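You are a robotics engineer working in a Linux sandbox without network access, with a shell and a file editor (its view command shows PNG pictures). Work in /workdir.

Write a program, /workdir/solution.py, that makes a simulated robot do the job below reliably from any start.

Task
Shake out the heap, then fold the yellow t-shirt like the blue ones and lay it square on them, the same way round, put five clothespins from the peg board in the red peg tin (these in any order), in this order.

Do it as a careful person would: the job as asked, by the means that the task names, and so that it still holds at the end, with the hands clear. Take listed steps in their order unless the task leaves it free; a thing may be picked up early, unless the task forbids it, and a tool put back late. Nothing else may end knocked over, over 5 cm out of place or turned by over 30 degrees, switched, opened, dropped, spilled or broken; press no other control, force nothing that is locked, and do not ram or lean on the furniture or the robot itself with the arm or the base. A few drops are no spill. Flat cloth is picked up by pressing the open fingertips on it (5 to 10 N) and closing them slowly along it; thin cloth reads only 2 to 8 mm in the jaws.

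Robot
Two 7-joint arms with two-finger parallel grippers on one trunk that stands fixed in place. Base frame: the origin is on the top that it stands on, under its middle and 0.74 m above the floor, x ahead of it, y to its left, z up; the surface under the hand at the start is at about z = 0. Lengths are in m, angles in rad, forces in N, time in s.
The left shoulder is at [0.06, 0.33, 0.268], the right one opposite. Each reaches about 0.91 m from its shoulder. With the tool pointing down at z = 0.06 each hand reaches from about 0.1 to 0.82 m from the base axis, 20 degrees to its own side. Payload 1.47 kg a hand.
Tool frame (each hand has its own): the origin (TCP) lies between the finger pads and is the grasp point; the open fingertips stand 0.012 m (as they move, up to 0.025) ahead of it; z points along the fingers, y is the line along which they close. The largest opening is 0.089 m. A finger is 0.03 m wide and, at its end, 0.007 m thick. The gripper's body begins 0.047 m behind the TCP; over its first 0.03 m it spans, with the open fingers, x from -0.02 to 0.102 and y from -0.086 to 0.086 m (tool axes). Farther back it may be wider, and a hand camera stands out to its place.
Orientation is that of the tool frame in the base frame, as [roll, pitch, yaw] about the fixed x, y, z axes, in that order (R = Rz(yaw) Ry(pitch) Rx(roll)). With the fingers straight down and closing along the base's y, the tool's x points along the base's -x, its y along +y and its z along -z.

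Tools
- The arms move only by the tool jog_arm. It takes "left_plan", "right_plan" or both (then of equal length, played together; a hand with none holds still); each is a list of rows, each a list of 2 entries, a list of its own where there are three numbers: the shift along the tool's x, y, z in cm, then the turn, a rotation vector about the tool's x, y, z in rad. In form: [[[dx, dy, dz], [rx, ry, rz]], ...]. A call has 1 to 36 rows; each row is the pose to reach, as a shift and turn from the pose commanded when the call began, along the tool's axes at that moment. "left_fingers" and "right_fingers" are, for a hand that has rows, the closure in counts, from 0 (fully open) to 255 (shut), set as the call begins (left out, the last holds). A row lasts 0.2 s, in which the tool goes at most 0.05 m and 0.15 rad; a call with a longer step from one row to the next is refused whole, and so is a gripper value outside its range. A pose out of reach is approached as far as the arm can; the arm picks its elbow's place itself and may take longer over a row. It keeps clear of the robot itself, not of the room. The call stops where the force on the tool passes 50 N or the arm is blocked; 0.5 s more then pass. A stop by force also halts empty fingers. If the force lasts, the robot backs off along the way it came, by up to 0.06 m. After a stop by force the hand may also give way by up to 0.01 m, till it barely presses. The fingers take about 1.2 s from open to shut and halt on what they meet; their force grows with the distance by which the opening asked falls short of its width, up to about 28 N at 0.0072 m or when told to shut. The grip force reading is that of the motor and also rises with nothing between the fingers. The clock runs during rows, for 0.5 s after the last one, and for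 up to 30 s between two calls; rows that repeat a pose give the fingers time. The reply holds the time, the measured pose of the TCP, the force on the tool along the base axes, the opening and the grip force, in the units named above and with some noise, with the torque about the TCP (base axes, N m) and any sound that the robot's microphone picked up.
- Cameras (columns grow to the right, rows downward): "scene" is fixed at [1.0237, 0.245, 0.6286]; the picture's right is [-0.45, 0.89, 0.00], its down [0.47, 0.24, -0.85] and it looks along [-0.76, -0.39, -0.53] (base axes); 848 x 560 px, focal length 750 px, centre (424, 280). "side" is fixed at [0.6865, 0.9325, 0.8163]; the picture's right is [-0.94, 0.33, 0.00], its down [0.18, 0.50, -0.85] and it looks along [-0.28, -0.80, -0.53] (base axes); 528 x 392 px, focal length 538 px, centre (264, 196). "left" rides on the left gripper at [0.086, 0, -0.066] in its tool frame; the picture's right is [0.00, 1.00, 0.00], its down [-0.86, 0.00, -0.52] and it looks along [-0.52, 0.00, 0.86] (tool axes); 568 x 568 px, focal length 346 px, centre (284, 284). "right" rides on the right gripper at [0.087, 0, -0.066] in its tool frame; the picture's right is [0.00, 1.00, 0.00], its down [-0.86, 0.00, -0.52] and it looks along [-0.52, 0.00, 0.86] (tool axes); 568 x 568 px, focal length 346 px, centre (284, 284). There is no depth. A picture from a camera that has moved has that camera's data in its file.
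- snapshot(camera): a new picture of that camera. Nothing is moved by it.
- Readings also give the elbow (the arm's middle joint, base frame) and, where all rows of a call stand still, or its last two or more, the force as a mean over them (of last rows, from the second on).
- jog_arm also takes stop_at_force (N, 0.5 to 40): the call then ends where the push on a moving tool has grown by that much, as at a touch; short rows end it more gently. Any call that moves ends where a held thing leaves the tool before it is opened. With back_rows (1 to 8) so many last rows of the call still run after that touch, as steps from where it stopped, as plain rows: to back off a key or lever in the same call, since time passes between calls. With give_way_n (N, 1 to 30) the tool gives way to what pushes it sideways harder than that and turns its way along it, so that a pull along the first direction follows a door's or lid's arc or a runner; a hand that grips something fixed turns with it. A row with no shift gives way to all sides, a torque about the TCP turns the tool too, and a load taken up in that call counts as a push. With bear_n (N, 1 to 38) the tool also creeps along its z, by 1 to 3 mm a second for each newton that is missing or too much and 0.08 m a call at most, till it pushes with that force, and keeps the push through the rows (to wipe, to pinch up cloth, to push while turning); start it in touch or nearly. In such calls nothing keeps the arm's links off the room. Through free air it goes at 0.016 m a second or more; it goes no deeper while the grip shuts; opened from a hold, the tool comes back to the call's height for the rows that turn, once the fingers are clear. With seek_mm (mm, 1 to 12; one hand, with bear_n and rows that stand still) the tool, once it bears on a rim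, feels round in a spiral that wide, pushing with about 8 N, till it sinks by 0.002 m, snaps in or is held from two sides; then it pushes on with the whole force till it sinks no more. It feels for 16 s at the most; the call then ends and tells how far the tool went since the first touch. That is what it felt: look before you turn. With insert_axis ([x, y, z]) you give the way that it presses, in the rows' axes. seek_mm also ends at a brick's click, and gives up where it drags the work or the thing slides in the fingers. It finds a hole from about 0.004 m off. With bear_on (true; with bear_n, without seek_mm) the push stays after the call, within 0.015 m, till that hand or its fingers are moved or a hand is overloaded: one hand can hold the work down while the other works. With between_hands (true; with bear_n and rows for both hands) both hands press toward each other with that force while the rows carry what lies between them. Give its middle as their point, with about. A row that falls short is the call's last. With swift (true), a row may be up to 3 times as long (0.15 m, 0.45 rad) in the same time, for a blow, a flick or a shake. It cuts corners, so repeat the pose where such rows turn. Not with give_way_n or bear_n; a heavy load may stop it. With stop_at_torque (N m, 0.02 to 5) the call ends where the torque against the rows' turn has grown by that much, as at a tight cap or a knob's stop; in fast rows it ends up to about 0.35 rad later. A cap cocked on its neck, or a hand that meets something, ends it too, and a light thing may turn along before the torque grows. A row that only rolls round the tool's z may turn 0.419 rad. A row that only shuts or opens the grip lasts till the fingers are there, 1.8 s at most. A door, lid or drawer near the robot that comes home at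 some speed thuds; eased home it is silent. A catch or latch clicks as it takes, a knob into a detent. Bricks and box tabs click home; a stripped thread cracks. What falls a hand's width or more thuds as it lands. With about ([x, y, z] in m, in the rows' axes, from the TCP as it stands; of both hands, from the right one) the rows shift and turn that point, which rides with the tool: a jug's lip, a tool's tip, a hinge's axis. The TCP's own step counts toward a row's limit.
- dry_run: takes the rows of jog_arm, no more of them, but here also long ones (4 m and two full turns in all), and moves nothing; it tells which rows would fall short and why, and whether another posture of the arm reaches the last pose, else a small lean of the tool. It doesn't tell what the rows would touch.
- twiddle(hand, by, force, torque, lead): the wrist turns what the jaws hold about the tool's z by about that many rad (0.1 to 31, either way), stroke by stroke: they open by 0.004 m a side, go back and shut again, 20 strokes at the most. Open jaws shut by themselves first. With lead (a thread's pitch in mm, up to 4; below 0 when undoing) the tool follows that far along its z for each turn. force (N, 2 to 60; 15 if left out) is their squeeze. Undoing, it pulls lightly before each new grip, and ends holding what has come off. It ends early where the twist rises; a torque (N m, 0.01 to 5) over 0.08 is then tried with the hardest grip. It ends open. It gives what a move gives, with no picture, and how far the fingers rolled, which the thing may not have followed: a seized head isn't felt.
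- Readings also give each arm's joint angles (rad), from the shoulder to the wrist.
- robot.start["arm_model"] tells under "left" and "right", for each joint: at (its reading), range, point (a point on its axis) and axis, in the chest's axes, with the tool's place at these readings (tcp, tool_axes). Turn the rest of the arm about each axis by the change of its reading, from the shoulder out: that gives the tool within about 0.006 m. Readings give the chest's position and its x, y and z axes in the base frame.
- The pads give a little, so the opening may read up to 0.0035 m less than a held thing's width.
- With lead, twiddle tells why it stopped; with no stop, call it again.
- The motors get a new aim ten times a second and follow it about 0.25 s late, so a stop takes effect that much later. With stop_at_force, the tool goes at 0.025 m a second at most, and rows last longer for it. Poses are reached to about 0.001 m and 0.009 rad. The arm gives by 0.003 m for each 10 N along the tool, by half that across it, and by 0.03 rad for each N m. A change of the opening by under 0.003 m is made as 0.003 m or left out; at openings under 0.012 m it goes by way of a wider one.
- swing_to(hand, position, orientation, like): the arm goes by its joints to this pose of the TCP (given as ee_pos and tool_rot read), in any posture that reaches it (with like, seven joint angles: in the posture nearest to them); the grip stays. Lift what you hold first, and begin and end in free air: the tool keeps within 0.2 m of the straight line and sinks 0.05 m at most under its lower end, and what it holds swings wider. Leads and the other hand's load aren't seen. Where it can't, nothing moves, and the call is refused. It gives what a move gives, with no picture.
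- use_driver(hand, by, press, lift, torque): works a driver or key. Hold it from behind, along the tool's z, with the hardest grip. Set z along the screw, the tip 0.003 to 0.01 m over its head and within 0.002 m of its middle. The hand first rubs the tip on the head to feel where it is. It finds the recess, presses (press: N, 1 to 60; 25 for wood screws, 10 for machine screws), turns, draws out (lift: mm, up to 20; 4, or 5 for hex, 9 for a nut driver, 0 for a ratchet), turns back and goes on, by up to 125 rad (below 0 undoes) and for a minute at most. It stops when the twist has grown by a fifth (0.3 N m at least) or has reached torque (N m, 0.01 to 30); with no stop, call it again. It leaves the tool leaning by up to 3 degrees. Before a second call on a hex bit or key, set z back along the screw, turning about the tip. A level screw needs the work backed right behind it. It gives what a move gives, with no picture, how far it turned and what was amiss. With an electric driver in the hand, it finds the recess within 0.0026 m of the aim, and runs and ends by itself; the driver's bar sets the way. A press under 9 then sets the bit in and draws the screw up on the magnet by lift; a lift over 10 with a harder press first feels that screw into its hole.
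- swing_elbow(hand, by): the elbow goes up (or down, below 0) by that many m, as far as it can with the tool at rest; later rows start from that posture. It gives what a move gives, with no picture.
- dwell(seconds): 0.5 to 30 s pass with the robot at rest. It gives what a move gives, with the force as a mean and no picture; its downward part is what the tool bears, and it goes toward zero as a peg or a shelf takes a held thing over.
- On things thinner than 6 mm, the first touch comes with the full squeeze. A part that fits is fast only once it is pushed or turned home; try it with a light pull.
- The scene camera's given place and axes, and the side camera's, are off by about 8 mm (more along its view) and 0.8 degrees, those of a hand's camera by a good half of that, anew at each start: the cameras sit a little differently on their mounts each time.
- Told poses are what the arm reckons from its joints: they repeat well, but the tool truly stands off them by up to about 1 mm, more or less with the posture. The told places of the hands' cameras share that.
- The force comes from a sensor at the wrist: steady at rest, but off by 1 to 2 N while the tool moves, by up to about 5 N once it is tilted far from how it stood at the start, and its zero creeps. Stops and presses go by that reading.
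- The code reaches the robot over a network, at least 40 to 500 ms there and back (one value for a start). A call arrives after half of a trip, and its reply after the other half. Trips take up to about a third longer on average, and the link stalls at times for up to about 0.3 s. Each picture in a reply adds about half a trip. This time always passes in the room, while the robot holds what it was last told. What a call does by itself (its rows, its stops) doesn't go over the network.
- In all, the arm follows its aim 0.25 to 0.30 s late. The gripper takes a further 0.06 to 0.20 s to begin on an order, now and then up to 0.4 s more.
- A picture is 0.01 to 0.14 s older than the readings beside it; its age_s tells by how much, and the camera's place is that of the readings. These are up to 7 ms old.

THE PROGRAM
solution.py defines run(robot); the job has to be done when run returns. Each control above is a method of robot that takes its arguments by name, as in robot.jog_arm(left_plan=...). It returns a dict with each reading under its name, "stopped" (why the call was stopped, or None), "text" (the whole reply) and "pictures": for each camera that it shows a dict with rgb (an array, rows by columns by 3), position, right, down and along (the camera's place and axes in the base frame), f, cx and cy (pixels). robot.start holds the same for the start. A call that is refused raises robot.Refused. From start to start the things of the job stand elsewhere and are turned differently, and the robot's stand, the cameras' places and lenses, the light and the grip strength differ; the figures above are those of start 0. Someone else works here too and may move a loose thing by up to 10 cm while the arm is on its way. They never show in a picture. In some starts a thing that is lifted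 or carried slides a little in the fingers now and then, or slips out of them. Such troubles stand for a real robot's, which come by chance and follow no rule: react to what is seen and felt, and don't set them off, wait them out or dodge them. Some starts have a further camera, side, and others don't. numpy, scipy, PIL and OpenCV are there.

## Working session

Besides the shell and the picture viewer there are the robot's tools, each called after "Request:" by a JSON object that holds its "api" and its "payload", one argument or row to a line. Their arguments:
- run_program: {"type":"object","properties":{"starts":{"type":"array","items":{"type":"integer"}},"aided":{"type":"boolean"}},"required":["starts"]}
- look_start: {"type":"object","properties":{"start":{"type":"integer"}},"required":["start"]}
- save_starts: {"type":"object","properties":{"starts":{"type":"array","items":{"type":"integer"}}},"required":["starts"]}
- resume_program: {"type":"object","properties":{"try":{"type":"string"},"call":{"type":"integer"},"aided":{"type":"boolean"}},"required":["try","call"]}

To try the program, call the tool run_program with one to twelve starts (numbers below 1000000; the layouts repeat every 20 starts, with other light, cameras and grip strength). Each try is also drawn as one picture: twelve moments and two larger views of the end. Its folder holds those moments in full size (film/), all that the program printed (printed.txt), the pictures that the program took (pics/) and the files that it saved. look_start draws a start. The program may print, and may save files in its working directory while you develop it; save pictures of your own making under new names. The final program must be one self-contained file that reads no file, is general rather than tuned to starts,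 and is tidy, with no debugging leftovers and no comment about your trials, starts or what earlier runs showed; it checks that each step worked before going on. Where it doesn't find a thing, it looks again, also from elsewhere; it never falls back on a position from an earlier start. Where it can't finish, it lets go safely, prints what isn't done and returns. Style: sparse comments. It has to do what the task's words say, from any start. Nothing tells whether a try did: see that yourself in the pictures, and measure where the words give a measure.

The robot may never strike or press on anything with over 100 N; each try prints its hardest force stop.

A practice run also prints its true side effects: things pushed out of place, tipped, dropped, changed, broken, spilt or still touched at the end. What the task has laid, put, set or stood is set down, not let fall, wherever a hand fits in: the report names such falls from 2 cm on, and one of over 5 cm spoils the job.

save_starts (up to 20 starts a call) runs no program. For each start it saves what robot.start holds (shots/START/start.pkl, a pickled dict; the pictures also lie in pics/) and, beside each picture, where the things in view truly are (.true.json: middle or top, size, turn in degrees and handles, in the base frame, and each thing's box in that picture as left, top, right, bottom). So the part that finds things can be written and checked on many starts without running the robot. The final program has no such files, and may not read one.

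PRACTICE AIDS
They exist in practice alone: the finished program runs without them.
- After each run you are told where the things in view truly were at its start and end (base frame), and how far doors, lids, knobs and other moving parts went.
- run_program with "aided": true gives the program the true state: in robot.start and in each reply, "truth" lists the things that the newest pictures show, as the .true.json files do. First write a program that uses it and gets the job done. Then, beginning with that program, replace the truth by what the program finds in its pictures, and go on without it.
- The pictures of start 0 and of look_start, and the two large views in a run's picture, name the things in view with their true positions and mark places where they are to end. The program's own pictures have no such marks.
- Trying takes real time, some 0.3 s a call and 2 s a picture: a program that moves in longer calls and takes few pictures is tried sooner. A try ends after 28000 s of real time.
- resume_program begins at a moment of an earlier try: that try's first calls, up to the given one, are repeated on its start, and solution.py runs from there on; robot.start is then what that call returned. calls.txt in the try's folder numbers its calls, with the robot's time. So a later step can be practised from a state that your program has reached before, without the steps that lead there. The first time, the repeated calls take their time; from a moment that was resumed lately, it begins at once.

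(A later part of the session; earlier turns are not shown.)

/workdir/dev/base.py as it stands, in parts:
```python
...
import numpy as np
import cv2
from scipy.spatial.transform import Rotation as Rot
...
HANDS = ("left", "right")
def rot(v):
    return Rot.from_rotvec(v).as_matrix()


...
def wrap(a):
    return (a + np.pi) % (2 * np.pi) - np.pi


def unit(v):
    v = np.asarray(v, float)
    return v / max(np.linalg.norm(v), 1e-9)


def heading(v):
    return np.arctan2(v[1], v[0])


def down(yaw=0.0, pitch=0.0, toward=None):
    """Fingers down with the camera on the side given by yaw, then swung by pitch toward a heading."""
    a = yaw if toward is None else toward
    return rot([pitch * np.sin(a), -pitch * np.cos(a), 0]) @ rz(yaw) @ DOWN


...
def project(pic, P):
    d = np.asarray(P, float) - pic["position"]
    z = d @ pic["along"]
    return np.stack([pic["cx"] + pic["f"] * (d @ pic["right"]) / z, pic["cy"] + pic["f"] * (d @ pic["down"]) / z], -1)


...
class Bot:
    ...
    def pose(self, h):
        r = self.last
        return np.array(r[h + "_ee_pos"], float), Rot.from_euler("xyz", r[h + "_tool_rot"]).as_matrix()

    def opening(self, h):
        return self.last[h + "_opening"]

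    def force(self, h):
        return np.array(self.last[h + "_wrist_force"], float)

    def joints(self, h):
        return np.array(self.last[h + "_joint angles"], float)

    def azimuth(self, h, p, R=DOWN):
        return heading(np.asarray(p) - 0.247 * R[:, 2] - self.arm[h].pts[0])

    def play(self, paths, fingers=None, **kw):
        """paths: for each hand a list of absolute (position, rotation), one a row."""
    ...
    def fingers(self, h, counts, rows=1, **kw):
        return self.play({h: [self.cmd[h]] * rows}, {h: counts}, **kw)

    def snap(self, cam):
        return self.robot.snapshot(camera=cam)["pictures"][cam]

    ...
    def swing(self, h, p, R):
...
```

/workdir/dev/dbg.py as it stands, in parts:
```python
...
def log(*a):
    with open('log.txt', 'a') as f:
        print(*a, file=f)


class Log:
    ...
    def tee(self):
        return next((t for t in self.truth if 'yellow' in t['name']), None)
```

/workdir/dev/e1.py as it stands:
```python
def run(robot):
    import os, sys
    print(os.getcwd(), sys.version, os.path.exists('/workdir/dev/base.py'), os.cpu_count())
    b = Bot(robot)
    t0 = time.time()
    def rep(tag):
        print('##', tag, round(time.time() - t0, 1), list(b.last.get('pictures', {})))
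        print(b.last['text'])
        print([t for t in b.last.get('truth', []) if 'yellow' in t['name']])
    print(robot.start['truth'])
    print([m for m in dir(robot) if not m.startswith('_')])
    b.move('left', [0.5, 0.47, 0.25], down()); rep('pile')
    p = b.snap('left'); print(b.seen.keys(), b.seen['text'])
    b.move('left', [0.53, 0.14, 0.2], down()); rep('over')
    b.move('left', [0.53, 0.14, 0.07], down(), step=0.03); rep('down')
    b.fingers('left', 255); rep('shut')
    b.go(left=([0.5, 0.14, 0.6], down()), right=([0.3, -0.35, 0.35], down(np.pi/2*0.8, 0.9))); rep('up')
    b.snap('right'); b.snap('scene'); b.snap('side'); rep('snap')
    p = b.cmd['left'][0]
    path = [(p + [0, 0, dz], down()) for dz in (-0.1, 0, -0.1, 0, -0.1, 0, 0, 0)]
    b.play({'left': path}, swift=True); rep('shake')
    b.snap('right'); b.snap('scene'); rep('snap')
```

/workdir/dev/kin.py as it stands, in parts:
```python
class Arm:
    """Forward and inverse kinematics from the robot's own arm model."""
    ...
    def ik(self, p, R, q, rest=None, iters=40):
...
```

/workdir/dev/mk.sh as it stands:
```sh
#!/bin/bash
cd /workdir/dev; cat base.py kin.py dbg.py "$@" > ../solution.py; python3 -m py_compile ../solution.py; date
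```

```bash
cd /workdir/runs; ls; cut -c1-200 005_start12/log.txt; tail -n 3 005_start{3,2}/log.txt
```

```text
002_start13
003_start12
004_start10
004_start12
004_start2
004_start3
005_start12
005_start2
005_start3
[1] jog_arm real=3 t=2.4 swift=True left_plan=9 right_plan=9
      l p=[0.4502, 0.1599, 0.4004] o=0.0888 F=[0.1, 0.3, 0.3] q=[0.204, -0.15, 0.185, 1.705, 0.024, 1.587, 0.396] ez=0.5651
      r p=[0.45, -0.2793, 0.4004] o=0.0888 F=[-0.2, -0.1, -0.1] q=[0.634, -0.284, -0.412, 1.81, -0.11, 1.595, -0.059] ez=0.5632
      tee c=[[0.545, 0.216, 0.001], [0.553, 0.144, 0.001], [0.451, 0.087, 0.001], [0.626, 0.192, 0.001]] n=[0.526, 0.052, 0.006] open=0.21 top=0.111
[2] swing_to real=4 t=3.9 hand=right
      r p=[0.4498, -0.2795, 0.4002] o=0.0888 F=[-0.1, -0.1, -0.1] q=[0.131, -0.26, -0.003, 1.817, 0.002, 1.585, -0.171] ez=0.5651
      tee c=[[0.545, 0.216, 0.001], [0.553, 0.144, 0.001], [0.451, 0.087, 0.001], [0.626, 0.192, 0.001]] n=[0.526, 0.052, 0.006] open=0.21 top=0.111
[3] jog_arm real=6 t=6.7 swift=True left_plan=7 right_plan=7
      l p=[0.4497, 0.1604, 0.3996] o=0.0888 F=[-0.1, 0.1, -0.3] q=[0.204, -0.565, 0.246, 2.25, -0.119, 0.949, 0.494] ez=0.543
      r p=[0.5499, -0.2003, 0.4198] o=0.0888 F=[0.1, 1.2, -0.2] q=[0.049, 0.311, -0.351, 1.997, 1.787, 2.105, -2.19] ez=0.5319
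      tee c=[[0.545, 0.216, 0.001], [0.553, 0.144, 0.001], [0.451, 0.087, 0.001], [0.626, 0.192, 0.001]] n=[0.526, 0.052, 0.006] open=0.21 top=0.111
[4] snapshot real=8 t=None camera=left
[5] jog_arm real=11 t=8.6 left_plan=6 left_fingers=90
      l p=[0.5494, 0.1368, 0.1598] o=0.058 F=[0.2, 0.0, 0.2] q=[0.171, 0.262, 0.222, 1.92, -0.072, 0.969, 0.431] ez=0.5381
      tee c=[[0.545, 0.216, 0.001], [0.553, 0.144, 0.001], [0.451, 0.087, 0.001], [0.626, 0.192, 0.001]] n=[0.526, 0.052, 0.006] open=0.21 top=0.111
[6] jog_arm real=15 t=9.8 left_plan=3
      l p=[0.549, 0.1374, 0.0909] o=0.058 F=[-0.2, -0.2, 0.0] q=[0.183, 0.367, 0.206, 1.993, -0.106, 0.794, 0.456] ez=0.5231
      tee c=[[0.545, 0.216, 0.001], [0.553, 0.144, 0.001], [0.451, 0.087, 0.001], [0.626, 0.192, 0.001]] n=[0.526, 0.052, 0.005] open=0.21 top=0.094
[7] jog_arm real=32 t=12.6 left_plan=1 left_fingers=255
      l p=[0.5485, 0.1369, 0.0905] o=0.0045 F=[0.0, 0.1, -0.1] q=[0.183, 0.365, 0.206, 1.995, -0.106, 0.792, 0.454] ez=0.5231
      tee c=[[0.544, 0.216, 0.002], [0.552, 0.143, 0.001], [0.451, 0.087, 0.001], [0.626, 0.192, 0.001]] n=[0.526, 0.052, 0.005] open=0.2 top=0.097
[8] jog_arm real=50 t=15.1 swift=True left_plan=9
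      l p=[0.5592, 0.1696, 0.6603] o=0.0045 F=[-0.4, -0.1, -0.7] q=[0.162, -0.089, 0.25, 1.211, -0.29, 1.274, 0.393] ez=0.564
      tee c=[[0.584, 0.162, 0.461], [0.588, 0.14, 0.45], [0.704, 0.157, 0.434], [0.566, 0.212, 0.413]] n=[0.645, 0.192, 0.461] open=0.15 top=0.68
[9] jog_arm real=67 t=17.9 swift=True left_plan=8
      l p=[0.5602, 0.1699, 0.6605] o=0.0045 F=[-0.1, 0.1, -1.0] q=[0.143, -0.084, 0.267, 1.204, -0.286, 1.278, 0.393] ez=0.564
      tee c=[[0.582, 0.158, 0.46], [0.587, 0.137, 0.45], [0.692, 0.163, 0.425], [0.561, 0.206, 0.411]] n=[0.642, 0.192, 0.46] open=0.15 top=0.68
[10] snapshot real=71 t=None camera=right
hang 0.24900000000000005
[11] jog_arm real=95 t=21.8 left_plan=16
      l p=[0.3956, 0.1203, 0.0502] o=0.0045 F=[-0.1, 0.2, 0.7] q=[0.225, 0.103, 0.326, 2.52, -0.068, 0.524, 0.613] ez=0.554
      tee c=[[0.475, 0.189, 0.002], [0.502, 0.097, 0.002], [0.667, 0.141, 0.011], [0.538, 0.197, 0.001]] n=[0.598, 0.172, 0.011] open=0.26 top=0.06
[12] jog_arm real=108 t=23.8 left_plan=1 left_fingers=0
      l p=[0.3951, 0.1206, 0.0501] o=0.0885 F=[0.0, 0.0, 0.1] q=[0.225, 0.101, 0.328, 2.522, -0.068, 0.522, 0.613] ez=0.554
      tee c=[[0.475, 0.189, 0.002], [0.502, 0.097, 0.002], [0.667, 0.141, 0.011], [0.538, 0.197, 0.001]] n=[0.599, 0.172, 0.011] open=0.26 top=0.065
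[13] jog_arm real=116 t=25.6 swift=True left_plan=6
      l p=[0.3999, 0.1601, 0.5002] o=0.0885 F=[0.8, -0.1, -0.2] q=[0.175, -0.632, 0.278, 1.986, -0.066, 1.271, 0.45] ez=0.534
      tee c=[[0.475, 0.189, 0.002], [0.502, 0.097, 0.002], [0.667, 0.141, 0.011], [0.538, 0.197, 0.001]] n=[0.599, 0.172, 0.011] open=0.26 top=0.065
[14] snapshot real=117 t=None camera=left
[15] jog_arm real=120 t=27.5 swift=True left_plan=6 left_fingers=110
      l p=[0.6476, 0.1418, 0.0922] o=0.0504 F=[0.9, -0.1, 1.4] q=[0.093, 0.656, 0.279, 1.541, -0.208, 0.974, 2.005] ez=0.469
      tee c=[[0.475, 0.189, 0.002], [0.502, 0.097, 0.002], [0.667, 0.141, 0.011], [0.538, 0.197, 0.001]] n=[0.599, 0.172, 0.011] open=0.26 top=0.065
[16] jog_arm real=125 t=28.7 left_plan=3
      l p=[0.647, 0.1426, 0.0294] o=0.0507 F=[-0.3, 0.4, 2.0] q=[0.112, 0.752, 0.246, 1.573, -0.229, 0.846, 2.018] ez=0.447
      tee c=[[0.475, 0.189, 0.002], [0.502, 0.097, 0.002], [0.667, 0.14, 0.011], [0.538, 0.197, 0.001]] n=[0.599, 0.172, 0.01] open=0.26 top=0.065
[17] jog_arm real=133 t=30.1 bear_n=7 left_plan=4
      l p=[0.6473, 0.1427, 0.0282] o=0.0512 F=[-0.8, 0.7, 6.5] q=[0.112, 0.756, 0.246, 1.569, -0.229, 0.846, 2.016] ez=0.4459
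      tee c=[[0.475, 0.189, 0.002], [0.502, 0.097, 0.002], [0.667, 0.139, 0.014], [0.538, 0.197, 0.001]] n=[0.599, 0.172, 0.01] open=0.26 top=0.065
[18] jog_arm real=167 t=34.5 bear_n=7 left_plan=6 left_fingers=255
      l p=[0.6477, 0.142, 0.0297] o=0.0036 F=[-1.2, -0.6, 7.4] q=[0.11, 0.75, 0.248, 1.576, -0.222, 0.836, 2.012] ez=0.448
      tee c=[[0.475, 0.189, 0.002], [0.503, 0.098, 0.002], [0.649, 0.137, 0.015], [0.538, 0.197, 0.001]] n=[0.599, 0.172, 0.01] open=0.27 top=0.059
[19] jog_arm real=185 t=37.1 swift=True left_plan=10
      l p=[0.5624, 0.1669, 0.6557] o=0.0036 F=[0.4, 0.1, -1.6] q=[0.072, -0.073, 0.34, 1.197, -0.288, 1.286, 0.396] ez=0.5641
      tee c=[[0.513, 0.243, 0.166], [0.497, 0.169, 0.314], [0.569, 0.166, 0.641], [0.56, 0.106, 0.208]] n=[0.508, 0.161, 0.453] open=0.13 top=0.661
[20] jog_arm real=201 t=39.9 swift=True left_plan=8
      l p=[0.5628, 0.1671, 0.6558] o=0.0036 F=[-0.1, 0.0, -0.7] q=[0.005, -0.082, 0.394, 1.21, -0.271, 1.271, 0.386] ez=0.5639
      tee c=[[0.541, 0.177, 0.16], [0.544, 0.145, 0.308], [0.57, 0.166, 0.642], [0.623, 0.138, 0.203]] n=[0.532, 0.132, 0.444] open=0.11 top=0.662
[21] snapshot real=203 t=None camera=right
hang 0.4966999999999999
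[22] jog_arm real=236 t=45.0 left_plan=18
      l p=[0.1767, 0.1202, 0.0488] o=0.0036 F=[0.4, 0.1, -0.1] q=[0.574, -0.485, 0.667, 3.032, 0.559, 0.565, 0.696] ez=0.5461
      tee c=[[0.517, 0.175, 0.002], [0.446, 0.117, 0.001], [0.171, 0.119, 0.034], [0.566, 0.112, 0.001]] n=[0.337, 0.109, 0.002] open=0.37 top=0.05
[23] jog_arm real=247 t=47.8 left_plan=1 left_fingers=0
      l p=[0.1758, 0.1208, 0.0483] o=0.0885 F=[0.2, 0.0, 0.0] q=[0.579, -0.489, 0.667, 3.035, 0.562, 0.565, 0.698] ez=0.5459
      tee c=[[0.517, 0.175, 0.002], [0.446, 0.117, 0.001], [0.149, 0.103, 0.016], [0.566, 0.112, 0.001]] n=[0.337, 0.109, 0.002] open=0.39 top=0.041
[24] jog_arm real=249 t=49.9 swift=True left_plan=7
      l p=[0.4018, 0.1606, 0.5004] o=0.0885 F=[0.1, -0.2, -0.1] q=[0.227, -0.625, 0.244, 1.99, -0.094, 1.264, 0.463] ez=0.536
      tee c=[[0.517, 0.175, 0.002], [0.446, 0.117, 0.001], [0.149, 0.103, 0.016], [0.566, 0.112, 0.001]] n=[0.337, 0.109, 0.002] open=0.39 top=0.041
[25] snapshot real=251 t=None camera=left
[26] jog_arm real=252 t=51.8 swift=True left_plan=5 left_fingers=110
      l p=[0.5491, 0.1158, 0.0894] o=0.0504 F=[0.4, 0.1, -0.4] q=[0.024, 0.417, 0.419, 1.955, -0.23, 0.813, 2.136] ez=0.5161
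      tee c=[[0.517, 0.175, 0.002], [0.446, 0.117, 0.001], [0.149, 0.103, 0.016], [0.566, 0.112, 0.001]] n=[0.337, 0.109, 0.002] open=0.39 top=0.041
[27] jog_arm real=256 t=53.0 left_plan=3
      l p=[0.5493, 0.1154, 0.0297] o=0.0507 F=[-0.1, 0.1, 1.2] q=[0.068, 0.534, 0.363, 1.974, -0.293, 0.681, 2.178] ez=0.495
      tee c=[[0.517, 0.175, 0.001], [0.446, 0.117, 0.001], [0.15, 0.103, 0.015], [0.566, 0.112, 0.001]] n=[0.338, 0.109, 0.002] open=0.38 top=0.041
[28] jog_arm real=266 t=54.4 bear_n=7 left_plan=4
      l p=[0.5502, 0.115, 0.0272] o=0.0507 F=[-0.4, 0.1, 6.6] q=[0.073, 0.543, 0.36, 1.969, -0.297, 0.677, 2.18] ez=0.4941
      tee c=[[0.517, 0.175, 0.001], [0.446, 0.117, 0.001], [0.151, 0.103, 0.014], [0.566, 0.111, 0.001]] n=[0.338, 0.109, 0.002] open=0.39 top=0.041
[29] jog_arm real=292 t=57.6 bear_n=7 left_plan=6 left_fingers=255
      l p=[0.5505, 0.1141, 0.0288] o=0.0064 F=[-1.0, 0.2, 7.0] q=[0.072, 0.539, 0.36, 1.972, -0.288, 0.675, 2.178] ez=0.4941
      tee c=[[0.527, 0.177, 0.001], [0.458, 0.115, 0.001], [0.162, 0.091, 0.007], [0.552, 0.11, 0.004]] n=[0.358, 0.103, 0.002] open=0.38 top=0.04
[30] jog_arm real=314 t=60.3 swift=True left_plan=10
      l p=[0.5593, 0.1693, 0.657] o=0.0059 F=[-0.2, 0.2, -0.9] q=[0.03, -0.103, 0.361, 1.236, -0.26, 1.257, 0.386] ez=0.5649
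      tee c=[[0.612, 0.229, 0.411], [0.627, 0.197, 0.245], [0.575, 0.192, 0.244], [0.576, 0.168, 0.637]] n=[0.626, 0.12, 0.449] open=0.11 top=0.677
[31] jog_arm real=333 t=63.1 swift=True left_plan=8
      l p=[0.5592, 0.1688, 0.6563] o=0.0059 F=[0.0, 0.0, -1.1] q=[-0.019, -0.105, 0.407, 1.236, -0.26, 1.258, 0.382] ez=0.5641
      tee c=[[0.611, 0.233, 0.409], [0.621, 0.211, 0.243], [0.574, 0.197, 0.244], [0.576, 0.168, 0.637]] n=[0.624, 0.119, 0.447] open=0.11 top=0.677
[32] snapshot real=335 t=None camera=right
hang 0.41700000000000004
[33] jog_arm real=369 t=67.3 left_plan=17
      l p=[0.2432, 0.1229, 0.0462] o=0.0056 F=[0.4, 0.0, 0.1] q=[0.367, -0.284, 0.564, 2.92, 0.325, 0.487, 0.62] ez=0.5619
      tee c=[[0.45, 0.024, 0.002], [0.629, 0.213, 0.002], [0.576, 0.21, 0.001], [0.241, 0.122, 0.021]] n=[0.412, 0.089, 0.003] open=0.35 top=0.056
[34] jog_arm real=383 t=69.3 left_plan=1 left_fingers=0
      l p=[0.2434, 0.1228, 0.0462] o=0.0885 F=[0.1, -0.1, -0.1] q=[0.367, -0.284, 0.564, 2.92, 0.325, 0.485, 0.62] ez=0.5619
      tee c=[[0.45, 0.024, 0.002], [0.629, 0.213, 0.002], [0.576, 0.21, 0.001], [0.24, 0.122, 0.015]] n=[0.412, 0.089, 0.003] open=0.37 top=0.053
[35] jog_arm real=389 t=71.2 swift=True left_plan=6
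      l p=[0.4009, 0.1578, 0.5004] o=0.0885 F=[0.4, 0.0, -0.2] q=[0.157, -0.621, 0.291, 1.97, -0.054, 1.281, 0.436] ez=0.536
      tee c=[[0.45, 0.024, 0.002], [0.629, 0.213, 0.002], [0.576, 0.21, 0.001], [0.24, 0.122, 0.015]] n=[0.412, 0.089, 0.003] open=0.37 top=0.053
[36] snapshot real=390 t=None camera=left
==> 005_start3/log.txt <==
      l p=[0.4004, 0.1584, 0.4997] o=0.0883 F=[-0.5, 0.8, -0.1] q=[0.297, -0.611, 0.211, 1.984, -0.136, 1.276, 0.504] ez=0.5369
      tee c=[[0.461, 0.192, 0.009], [0.54, 0.17, 0.002], [0.62, 0.167, 0.01], [0.204, 0.1, 0.013]] n=[0.415, 0.139, 0.046] open=0.31 top=0.057
[36] snapshot real=411 t=None camera=left

==> 005_start2/log.txt <==
      l p=[0.4014, 0.1597, 0.4998] o=0.0888 F=[0.3, 1.9, -0.3] q=[0.468, -0.595, 0.103, 1.983, -0.225, 1.29, 0.578] ez=0.5399
      tee c=[[0.619, 0.234, 0.002], [0.525, 0.095, 0.032], [0.189, 0.106, 0.023], [0.601, 0.168, 0.011]] n=[0.37, 0.097, 0.002] open=0.33 top=0.036
[36] snapshot real=492 t=None camera=left
```

```bash
cd /workdir/dev && cat > view.py <<'EOF'
import sys, json, glob, os, numpy as np, cv2
exec(open('/workdir/dev/base.py').read())
def load(f):
    p = {k: np.array(v) if isinstance(v, list) else v for k, v in json.load(open(f[:-4] + '.json')).items()}
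    p['rgb'] = cv2.imread(f)[..., ::-1].copy(); return p
def pics(run, cam='*'):
    return [f for f in sorted(glob.glob(f'/workdir/runs/{run}/pics/*_{cam}.png')) if not os.path.basename(f).startswith('000')]
def ortho(p, z=0.005, x=(0.05, 0.76), y=(-0.12, 0.48), res=0.0016):
    X, Y = np.meshgrid(np.arange(x[1], x[0], -res), np.arange(y[1], y[0], -res), indexing='ij')
    uv = project(p, np.dstack([X, Y, X * 0 + z])).astype(np.float32)
    return cv2.remap(p['rgb'], uv[..., 0], uv[..., 1], cv2.INTER_CUBIC)
def tile(rows, out='/workdir/tmp/a.png', maxw=1900):
    H = max(i.shape[0] for r in rows for i in r)
    rows = [np.hstack([np.pad(i, ((0, H - i.shape[0]), (0, 2), (0, 0))) for i in r]) for r in rows]
    W = max(r.shape[1] for r in rows)
    g = np.vstack([np.pad(r, ((0, 2), (0, W - r.shape[1]), (0, 0))) for r in rows])
    s = min(1, maxw / g.shape[1], 1500 / g.shape[0])
    if s < 1: g = cv2.resize(g, None, fx=s, fy=s, interpolation=cv2.INTER_AREA)
    cv2.imwrite(out, g[..., ::-1])
def label(im, t):
    im = np.ascontiguousarray(im).copy(); cv2.putText(im, str(t), (4, 18), 0, 0.6, (0, 0, 0), 3); cv2.putText(im, str(t), (4, 18), 0, 0.6, (255, 255, 255), 1); return im
EOF
python3 -c "
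exec(open('view.py').read())
rows=[]
for r in ('005_start12','005_start3','005_start2'):
    L=pics(r,'left')[1:]; R=pics(r,'right')
    row=[]
    for a,b in zip(R,L):
        row+=[load(a)['rgb'][::-1,::-1][124:568,190:390], ortho(load(b))]
    rows.append(row)
tile(rows)
"
```

```text
(no output)
```

View /workdir/tmp/a.png

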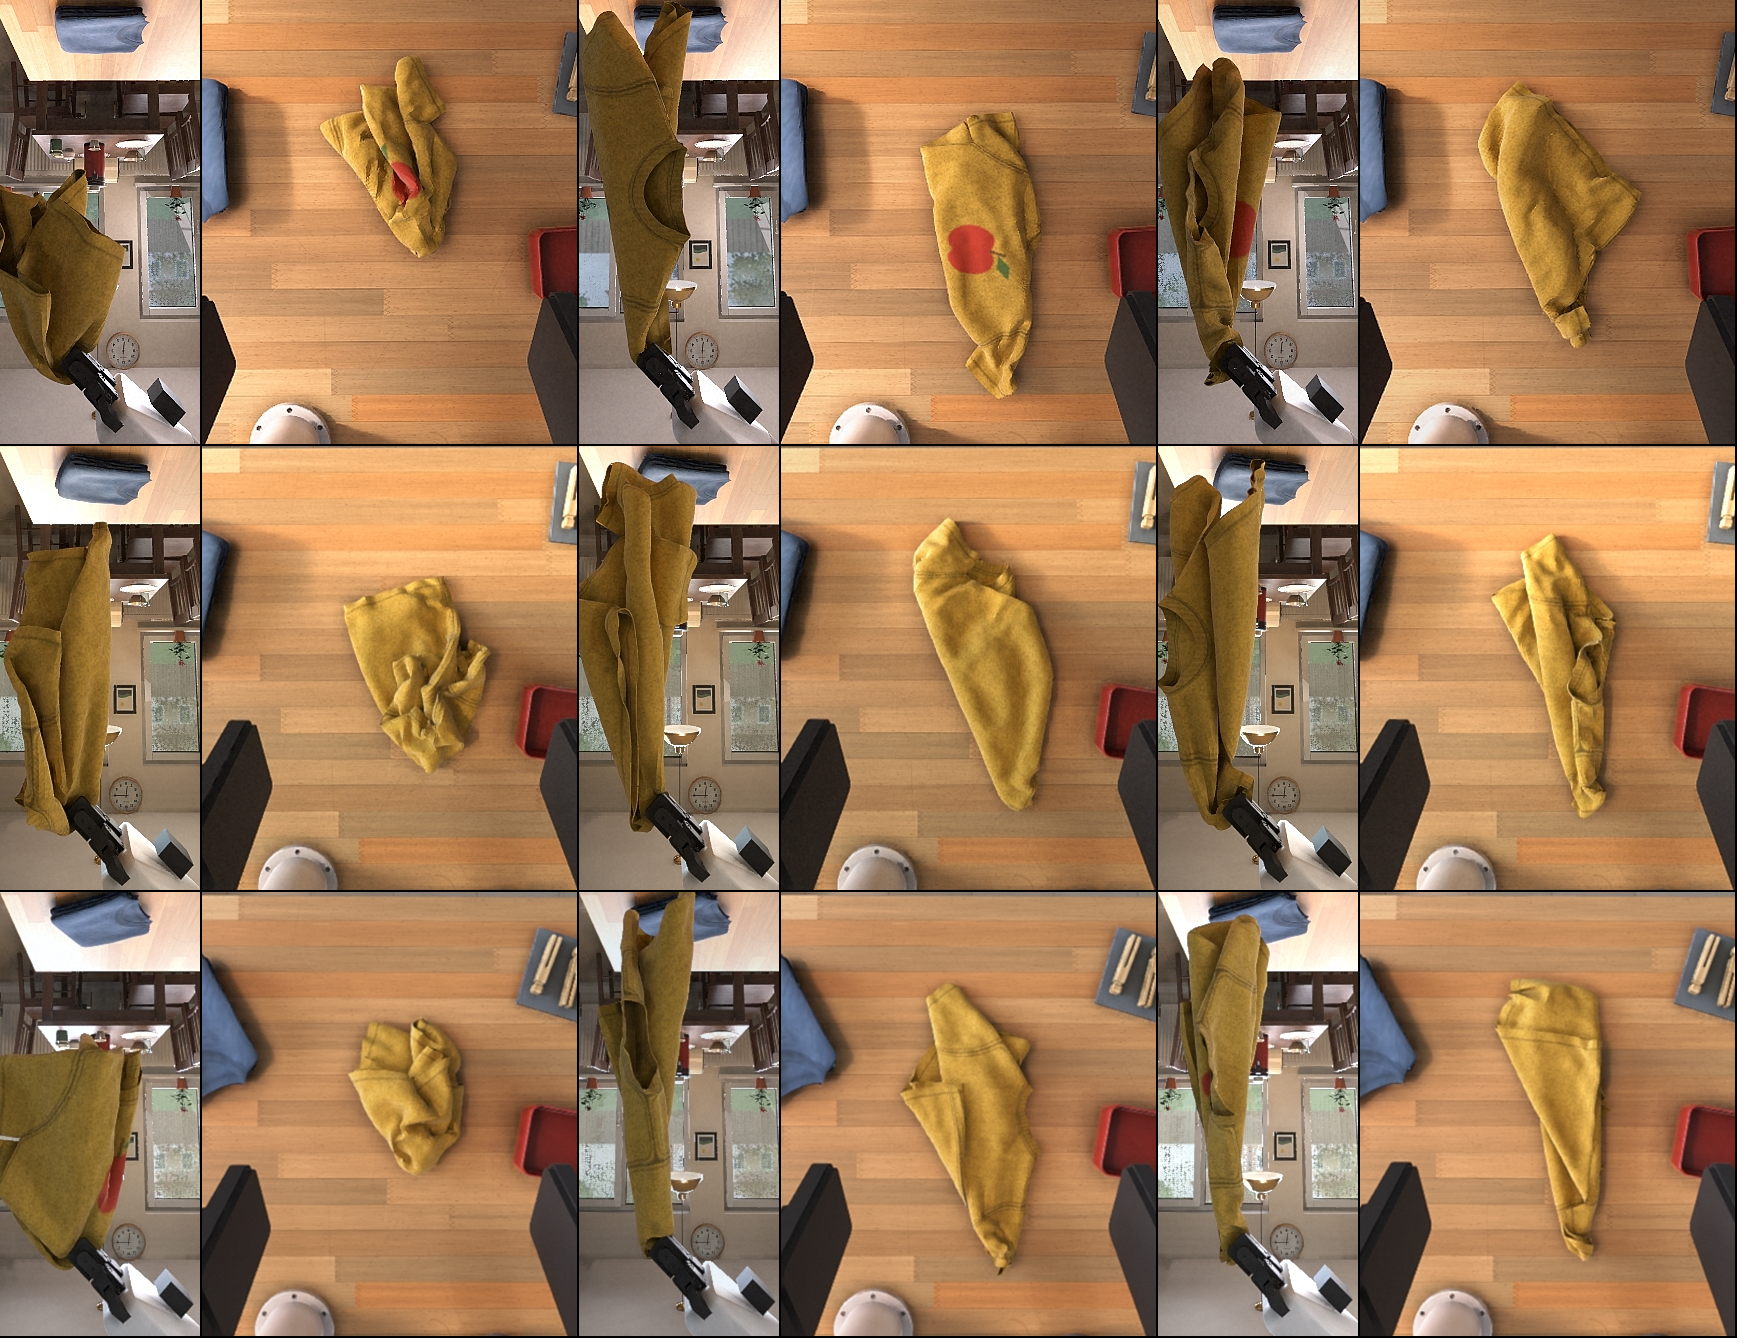

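```bash
cd /workdir/dev && cat > t.py <<'EOF'
exec(open('view.py').read())
import pickle
rows=[];row=[]
for i in range(20):
    s=pickle.load(open(f'/workdir/shots/{i}/start.pkl','rb'))
    im=ortho(s['pictures']['left'],x=(0.3,0.72),y=(-0.1,0.36),res=0.0025,z=0.02)
    f=cv2.GaussianBlur(im.astype(np.float32),(0,0),0.8)+4
    L=np.log(f)
    a=L[...,0]-L[...,1]; b=L[...,1]-L[...,2]
    sc=b-1.3*a
    v=np.clip((sc+0.5)/2*255,0,255).astype(np.uint8)
    row+=[label(im,i),cv2.applyColorMap(v,cv2.COLORMAP_JET)[...,::-1]]
    wood=np.s_[110:160,60:150]
    m=sc>np.median(sc[wood])+0.45
    print(i,'wood',np.median(im[wood],(0,1)),np.round([np.median(a[wood]),np.median(b[wood]),a[wood].std(),b[wood].std()],2),'shirt',np.median(im[m],0),np.round([np.median(a[m]),np.median(b[m]),a[m].std(),b[m].std()],2))
    if len(row)==8: rows.append(row);row=[]
tile(rows)
EOF
python3 t.py
```

```text
0 wood [0. 0. 0.] [0.   0.   0.13 0.35] shirt [123.  92.  36.] [0.27 0.85 0.02 0.06]
1 wood [171. 120.  75.] [0.34 0.45 0.02 0.05] shirt [170. 127.  50.] [0.28 0.87 0.03 0.06]
2 wood [188. 134.  89.] [0.32 0.39 0.02 0.08] shirt [163. 118.  48.] [0.31 0.85 0.05 0.09]
3 wood [190. 140.  92.] [0.3  0.41 0.02 0.04] shirt [187. 136.  52.] [0.3  0.89 0.08 0.14]
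4 wood [203. 141.  88.] [0.35 0.46 0.02 0.1 ] shirt [176. 124.  46.] [0.34 0.94 0.03 0.08]
5 wood [145. 112.  75.] [0.25 0.37 0.08 0.09] shirt [127.  95.  35.] [0.28 0.91 0.05 0.09]
6 wood [193. 145.  96.] [0.28 0.39 0.02 0.03] shirt [186. 141.  56.] [0.27 0.87 0.03 0.06]
7 wood [157. 119.  81.] [0.27 0.37 0.03 0.09] shirt [139. 106.  42.] [0.25 0.84 0.04 0.06]
8 wood [166. 122.  82.] [0.3  0.38 0.02 0.04] shirt [144. 105.  41.] [0.3  0.87 0.05 0.1 ]
9 wood [185. 148. 106.] [0.21 0.32 0.03 0.04] shirt [146. 109.  42.] [0.27 0.88 0.05 0.09]
10 wood [155. 119.  85.] [0.26 0.31 0.08 0.09] shirt [140. 103.  43.] [0.29 0.82 0.06 0.08]
11 wood [203. 146.  91.] [0.32 0.47 0.01 0.06] shirt [184. 136.  51.] [0.29 0.92 0.03 0.07]
12 wood [187. 131.  84.] [0.35 0.42 0.02 0.04] shirt [158. 111.  43.] [0.34 0.88 0.03 0.06]
13 wood [188. 135.  89.] [0.31 0.41 0.03 0.06] shirt [169. 125.  50.] [0.28 0.84 0.05 0.09]
14 wood [220. 171. 112.] [0.25 0.41 0.03 0.1 ] shirt [182. 137.  52.] [0.27 0.92 0.08 0.12]
15 wood [162. 124.  91.] [0.25 0.3  0.02 0.08] shirt [147. 109.  46.] [0.28 0.81 0.03 0.05]
16 wood [196. 132.  79.] [0.38 0.49 0.02 0.09] shirt [190. 132.  48.] [0.35 0.95 0.03 0.05]
17 wood [160. 116.  78.] [0.31 0.38 0.02 0.1 ] shirt [148. 111.  47.] [0.28 0.81 0.04 0.07]
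18 wood [165. 122.  86.] [0.27 0.33 0.12 0.14] shirt [147. 112.  47.] [0.26 0.82 0.03 0.05]
19 wood [163. 119.  78.] [0.3  0.4  0.02 0.1 ] shirt [156. 117.  47.] [0.27 0.85 0.04 0.08]
```

View /workdir/tmp/a.png

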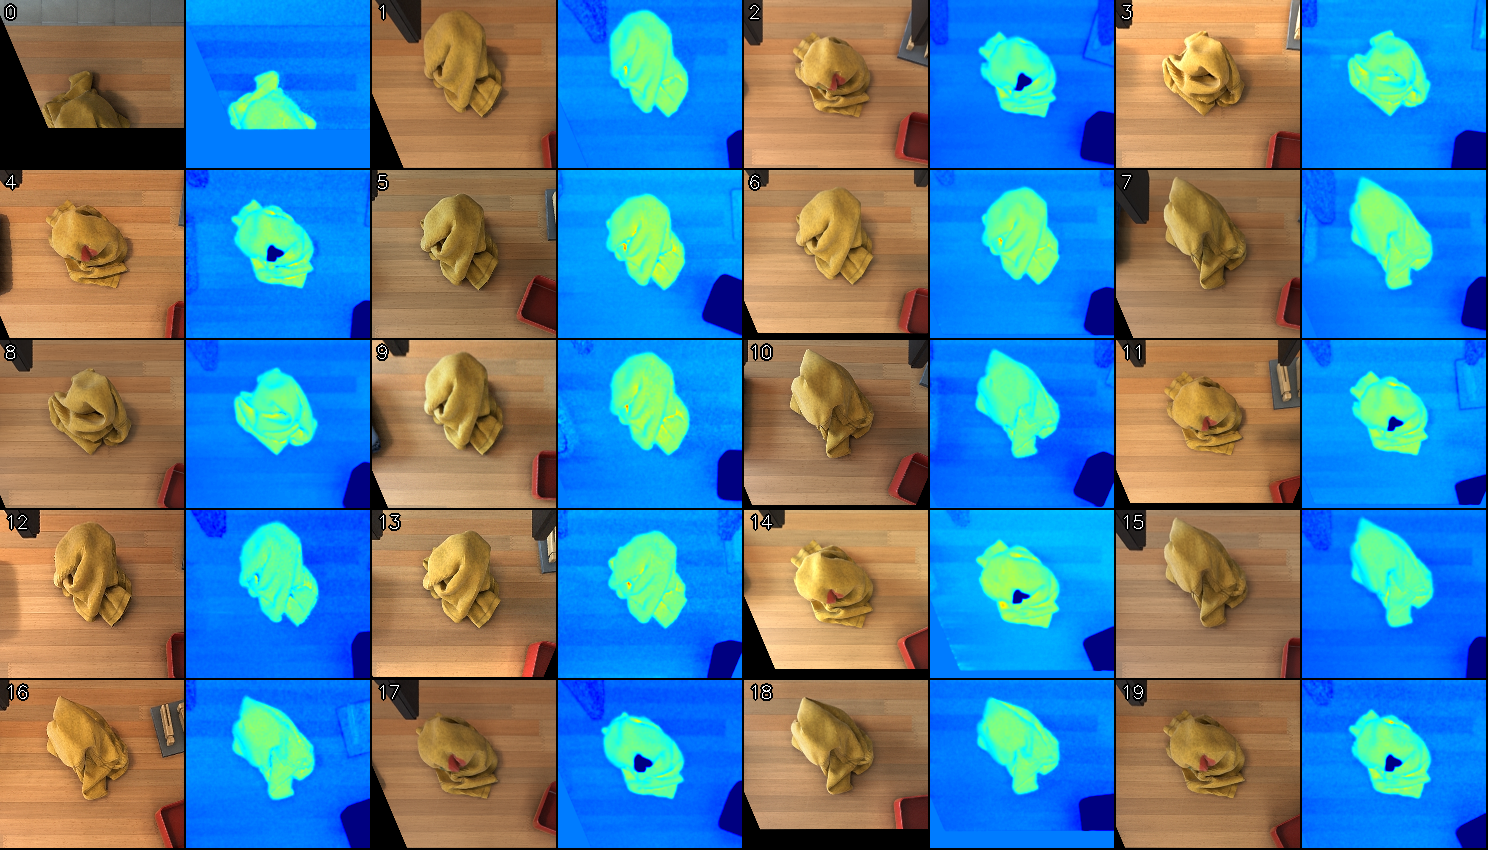

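```bash
cd /workdir/dev && cat > see.py <<'EOF'
RES, X0, Y0, NX, NY = 0.002, 0.0, -0.5, 420, 650
GRID = np.dstack(np.meshgrid(X0 + RES * np.arange(NX), Y0 + RES * np.arange(NY), indexing="ij"))


def cell(xy):
    return (np.asarray(xy)[..., :2] - [X0, Y0]) / RES


def plan_view(pic, z):
    """The picture as seen from straight above on the plane at height z, and where it is valid."""
    P = np.dstack([GRID, np.full((NX, NY), z)])
    uv = project(pic, P).astype(np.float32)
    h, w = pic["rgb"].shape[:2]
    ok = (uv[..., 0] > 1) & (uv[..., 0] < w - 2) & (uv[..., 1] > 1) & (uv[..., 1] < h - 2) & ((P - pic["position"]) @ pic["along"] > 0.02)
    return cv2.remap(pic["rgb"], uv[..., 0], uv[..., 1], cv2.INTER_LINEAR), ok


def chroma(rgb):
    L = np.log(cv2.GaussianBlur(rgb.astype(np.float32), (0, 0), 0.7) + 4)
    return L[..., 0] - L[..., 1], L[..., 1] - L[..., 2]


def disc(r):
    return cv2.getStructuringElement(cv2.MORPH_ELLIPSE, (2 * r + 1, 2 * r + 1))


def opened(mask, r):
    return cv2.morphologyEx(mask.astype(np.uint8), cv2.MORPH_OPEN, disc(r)) > 0


def closed(mask, r):
    return cv2.morphologyEx(mask.astype(np.uint8), cv2.MORPH_CLOSE, disc(r)) > 0


def grown(mask, r):
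    return cv2.dilate(mask.astype(np.uint8), disc(r)) > 0


def biggest(mask):
    n, lab, st, _ = cv2.connectedComponentsWithStats(mask.astype(np.uint8))
    return lab == 1 + np.argmax(st[1:, 4]) if n > 1 else mask & False


def outline(mask):
    c = max(cv2.findContours(mask.astype(np.uint8), cv2.RETR_EXTERNAL, cv2.CHAIN_APPROX_NONE)[0], key=len)[:, 0]
    return GRID[c[:, 1], c[:, 0]]


class Cloth:
    """The yellow shirt in a picture from above."""

    def __init__(self, pic, z=0.004):
        self.rgb, ok = plan_view(pic, z)
        rg, gb = chroma(self.rgb)
        yellow = opened(ok & (gb - 1.3 * rg > 0.25) & (gb > 0.55) & (rg > 0.05), 1)
        red = opened(ok & (rg > 0.75), 1)
        near = grown(biggest(yellow), 3)
        self.motif = np.zeros_like(red)
        n, lab = cv2.connectedComponents(red.astype(np.uint8))
        for k in range(1, n):
            blob = lab == k
            rim = grown(blob, 3) & ~blob
            if blob.sum() * RES ** 2 < 0.007 and near[rim].mean() > 0.4:
                self.motif |= blob
        self.mask = ndi.binary_fill_holes(biggest(closed(yellow | grown(self.motif, 1), 1)))
        self.area = self.mask.sum() * RES ** 2
        if self.area > 0.002:
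            self.edge = outline(self.mask)
            self.pts = GRID[self.mask]
            self.centre = self.pts.mean(0)

    def inward(self, p, r=0.04):
        return unit(self.pts[np.linalg.norm(self.pts - p, axis=1) < r].mean(0) - p)

    def ends(self):
        e = self.edge[::2]
        i, j = np.unravel_index(np.argmax(np.linalg.norm(e[:, None] - e, axis=2)), (len(e), len(e)))
        return e[i], e[j]

    def tips(self):
        """Corners of the outline, sharpest first."""
        fill = cv2.filter2D(self.mask.astype(np.float32), -1, disc(18) / np.float32(disc(18).sum()))
        c = np.rint(cell(self.edge)).astype(int)
        f, out = fill[c[:, 0], c[:, 1]], []
        for k in np.argsort(f):
            if f[k] < 0.43 and all(np.linalg.norm(self.edge[k] - p) > 0.04 for p in out):
                out.append(self.edge[k])
        return out


EOF
sed -i 's/^import cv2$/import cv2\nfrom scipy import ndimage as ndi/' base.py
cat > e3.py <<'EOF'
def tip(o):
    return 0.025 - 0.013 * (o / 0.089) ** 2

def wrist_gap(b, h, p, R):
    S = b.arm[h].pts[0]
    w = np.asarray(p) - 0.247 * R[:, 2] - S
    side = w - (w @ R[:, 2]) * R[:, 2]
    return np.linalg.norm(w - 0.076 * unit(side)), np.linalg.norm(w[:2])

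def reach(b, h, p, yaw, square=False):
    """The least lean that lets the hand reach p in comfort."""
    az = b.azimuth(h, p)
    for k in range(27):
        for s in (1, -1):
            R = down(yaw, s * 0.05 * k, yaw if square else az)
            d, r = wrist_gap(b, h, p, R)
            if 0.17 < d < 0.625 and r > 0.16:
                return R
    return down(yaw)

def spot(b, h, p, yaw):
    return np.array(p, float), reach(b, h, p, yaw)

def best_yaw(b, h, xy, axis, turn=0.0, after=None):
    """Of the two yaws that close the fingers along axis, the one that leaves the wrist more room."""
    az = b.azimuth(h, [*xy, 0])
    cands = [az + wrap(heading(axis) + s * np.pi / 2 - az) for s in (1, -1)]
    return min(cands, key=lambda y: max(abs(y - az), abs(y + turn - (az if after is None else after))))

def pinch(b, targets, width=0.045):
    counts = int(255 * (1 - width / 0.0888))
    ways, low = {}, {}
    for h, (xy, yaw) in targets.items():
        R = reach(b, h, [*xy, 0.02], yaw, True)
        low[h] = [(np.r_[xy, 0.011] - tip(width) * R[:, 2] + [0, 0, 0.015 * abs(R[2, 0])], R)]
        ways[h] = [(low[h][0][0] + [0, 0, 0.07], R)]
    b.go(ways, fast=True, fingers={h: counts for h in targets})
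    b.go(low, step=0.035)
    b.play({h: [b.cmd[h]] * 3 for h in targets}, bear_n=7)
    b.play({h: [b.cmd[h]] * 1 for h in targets}, {h: 255 for h in targets}, bear_n=7)

PARK = ([0.3, -0.22, 0.3], down(0.3))
LOOK = ([0.35, 0.17, 0.5], down(0, 0.546))

def up(b, h, z):
    p, R = b.cmd[h]
    return np.r_[p[:2], max(z, p[2])], R

def look(b):
    b.go({'left': [up(b, 'left', 0.15), LOOK], 'right': [up(b, 'right', 0.15), PARK]}, fast=True, fingers={'left': 0, 'right': 0})
    return Cloth(b.snap('left'))

def lift_one(b, c, p):
    h = 'left'
    d = c.inward(p)
    yaw = best_yaw(b, h, p, d)
    pinch(b, {h: (p + 0.017 * d, yaw)})
    yaw2 = np.pi / 2 * np.sign(yaw - b.azimuth(h, [*p, 0])) + 0.3
    top = spot(b, h, [0.6, 0.22, 0.66], yaw2)
    b.go({h: [up(b, h, 0.2), top]}, fast=True, step=0.07)
    b.play({h: [(top[0] + [0, 0, dz], top[1]) for dz in (-0.11, -0.11, 0, 0, -0.11, -0.11, 0, 0)]}, swift=True)
    b.go({h: [spot(b, h, [0.73, 0.27, 0.54], yaw2), spot(b, h, [0.16, 0.08, 0.035], yaw2)]}, fast=True, step=0.06)
    b.fingers(h, 100)

def lift_two(b, pl, dl, pr, dr, span, depth, toward=True, probe=True):
    """pl, pr: pinch points; dl, dr: closing axes."""
    turn = wrap(np.pi / 2 - heading(pl - pr))
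    yaw = {'left': best_yaw(b, 'left', pl, dl, turn, 0.1), 'right': best_yaw(b, 'right', pr, dr, turn, 0.7)}
    pinch(b, {'left': (pl, yaw['left']), 'right': (pr, yaw['right'])})
    def pair(x, y, z, w, a=np.pi / 2):
        u = 0.5 * w * np.array([np.cos(a), np.sin(a), 0])
        dy = turn + a - np.pi / 2
        return spot(b, 'left', np.array([x, y, z]) + u, yaw['left'] + dy), spot(b, 'right', np.array([x, y, z]) - u, yaw['right'] + dy)
    def go(seq, **kw):
        b.go({'left': [s[0] for s in seq], 'right': [s[1] for s in seq]}, **kw)
    m, w0 = (pl + pr) / 2, min(np.linalg.norm(pl - pr), span)
    a0 = np.pi / 2 - turn
    go([pair(*m, 0.12, w0, a0), pair(*(m + [0.45, 0.17]) / 2, 0.35, w0, a0 + turn / 2), pair(0.45, 0.17, 0.52, span - 0.02)], fast=True, step=0.07, hold=2)
    w = span - 0.02
    F0 = b.force('right')[1] - b.force('left')[1]
    for k in range(10):
        w += 0.015
        go([pair(0.45, 0.17, 0.52, w)], hold=2)
        F = (b.force('right')[1] - b.force('left')[1]) / 2
        log('stretch', round(w, 3), round(F, 2), F0 / 2)
        if F > 3: break
    w -= 0.008
    hi, lo = pair(0.45, 0.17, 0.52, w), pair(0.45, 0.17, 0.43, w)
    b.play({h: [lo[i], lo[i], hi[i], hi[i]] * 2 for i, h in enumerate(HANDS)}, swift=True)
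    b.snap('scene'); b.snap('side')
    if toward:
        go([pair(0.7, 0.18, depth + 0.03, w), pair(0.22, 0.18, 0.035, w, np.pi / 2 - 0.1 * (w > 0.35))], fast=True, step=0.055)
    b.play({h: [b.cmd[h]] for h in HANDS}, {h: 130 for h in HANDS})
    return w

def assign(p, q):
    return (p, q) if (p - q) @ [0.6, 1] > 0 else (q, p)

def run(robot):
    robot = Log(robot)
    b = Bot(robot)
    b.go({'left': [([0.4, 0.16, 0.4], down(0, 0.0))], 'right': [([0.4, -0.25, 0.35], down(0.3, 0.0))]}, fast=True)
    b.swing('right', *PARK)
    c = look(b)
    lift_one(b, c, c.tips()[0])
    for k in range(3):
        c = look(b)
        p, q = c.ends()
        log('length', np.linalg.norm(p - q), c.area)
        if np.linalg.norm(p - q) > 0.42: break
        lift_one(b, c, max(p, q, key=lambda v: v[0]))
    pl, pr = assign(p, q)
    dl, dr = c.inward(pl), c.inward(pr)
    lift_two(b, pl + 0.017 * dl, dl, pr + 0.017 * dr, dr, np.linalg.norm(p - q) - 0.04, 0.36)
    c = look(b)
    cs = np.array(robot.tee()['own_corners'])[:, :2]
    if np.linalg.norm(cs[0] - cs[1]) < 0.22:
        pl, pr = assign(cs[2], cs[3])
        dl, dr = c.inward(pl), c.inward(pr)
        lift_two(b, pl + 0.017 * dl, dl, pr + 0.017 * dr, dr, 0.40, 0.38)
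        c = look(b)
        cs = np.array(robot.tee()['own_corners'])[:, :2]
    pl, pr = assign(cs[0], cs[1])
    u = unit(pl - pr); n = np.array([u[1], -u[0]]); n *= np.sign(n @ (c.centre - pl))
    lift_two(b, pl + 0.015 * n - 0.018 * u, n, pr + 0.015 * n + 0.018 * u, n, 0.23, 0.42)
    c = look(b)
EOF
sed -i 's/cat base.py kin.py dbg.py/cat base.py kin.py see.py dbg.py/' mk.sh; ./mk.sh e3.py
cat > t.py <<'EOF'
exec(open('view.py').read()); exec(open('see.py').read())
rows=[]
for r in ('005_start12','005_start3','005_start2'):
    row=[]
    for f in pics(r,'left'):
        t=time.time();c=Cloth(load(f)); T=c.tips(); e=c.ends(); t=time.time()-t
        im=c.rgb.copy()
        for p in c.edge: im[tuple(np.rint(cell(p)).astype(int))]=(0,255,0)
        for k,p in enumerate(T): cv2.circle(im,tuple(np.rint(cell(p)[::-1]).astype(int).tolist()),3,(255,0,0) if k==0 else (0,0,255),-1)
        row.append(label(im[50:380,210:450][::-1,::-1],f'{c.area:.3f} {np.linalg.norm(e[0]-e[1]):.2f} {t:.2f}'))
    rows.append(row)
tile(rows)
EOF
python3 t.py
cat > fake.py <<'EOF'
# kinematic stand-in for the robot, to catch slips in the code before a slow run
import sys, pickle, glob, os
os.chdir('/workdir/tmp')
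exec(open('/workdir/solution.py').read())
exec(open('/workdir/dev/view.py').read().replace("exec(open('/workdir/dev/base.py').read())",""))
class Fake:
    class Refused(Exception): pass
    def __init__(s, seq, truth):
        s.start = pickle.load(open('/workdir/shots/12/start.pkl', 'rb')); s.r = dict(s.start); s.seq = seq; s.t = 0
        s.start['truth'] = s.r['truth'] = truth
        s.arm = {h: Arm(s.start, h) for h in HANDS}
    def set(s, h, p, R, q=None):
        q, miss = s.arm[h].ik(p, R, np.array(s.r[h + '_joint angles']) if q is None else q, rest=np.zeros(7))
        if miss > 0.004: print('  MISS', h, p.round(3), round(miss, 3), q.round(2))
        s.r[h + '_ee_pos'] = p.round(4).tolist(); s.r[h + '_tool_rot'] = Rot.from_matrix(R).as_euler('xyz').tolist(); s.r[h + '_joint angles'] = q.round(2).tolist()
    def jog_arm(s, **kw):
        s.r = dict(s.r)
        for h in HANDS:
            if h + '_plan' not in kw: continue
            p0, R0 = np.array(s.r[h + '_ee_pos']), Rot.from_euler('xyz', s.r[h + '_tool_rot']).as_matrix(); pp, RR = p0, R0
            k = 3 if kw.get('swift') else 1
            assert 1 <= len(kw[h + '_plan']) <= 36
            for d, r in kw[h + '_plan']:
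                p, R = p0 + R0 @ np.array(d) / 100, R0 @ rot(r)
                assert np.linalg.norm(p - pp) <= 0.05 * k + 1e-6 and Rot.from_matrix(RR.T @ R).magnitude() <= 0.15 * k + 1e-6, (h, np.linalg.norm(p - pp), Rot.from_matrix(RR.T @ R).magnitude())
                s.set(h, p, R); pp, RR = p, R
            if h + '_fingers' in kw: s.r[h + '_opening'] = max(0.004, 0.0888 * (1 - kw[h + '_fingers'] / 255))
            n = len(kw[h + '_plan'])
        s.t += 0.2 * n + 0.7; s.r['time_s'] = round(s.t, 1)
        return s.r
    def swing_to(s, hand, position, orientation, like):
        s.r = dict(s.r); s.set(hand, np.array(position), Rot.from_euler('xyz', orientation).as_matrix(), np.array(like)); return s.r
    def dwell(s, seconds): return s.r
    def snapshot(s, camera):
        return {'text': 'taken', 'pictures': {camera: load(s.seq.pop(0) if len(s.seq) > 1 else s.seq[0]) if camera in HANDS else None}}
EOF
rm -f ../tmp/log.txt; python3 -c "
exec(open('fake.py').read())
f=Fake(pics('005_start2','left'),[{'name':'yellow','own_corners':[[.6,.03,0],[.6,.3,0],[.2,-.05,0],[.2,.4,0]],'neck':0,'lies_open':0,'top_z':0}]); run(f); print(f.t)"
```

```text
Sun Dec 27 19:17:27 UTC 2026
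100.59999999999994
```

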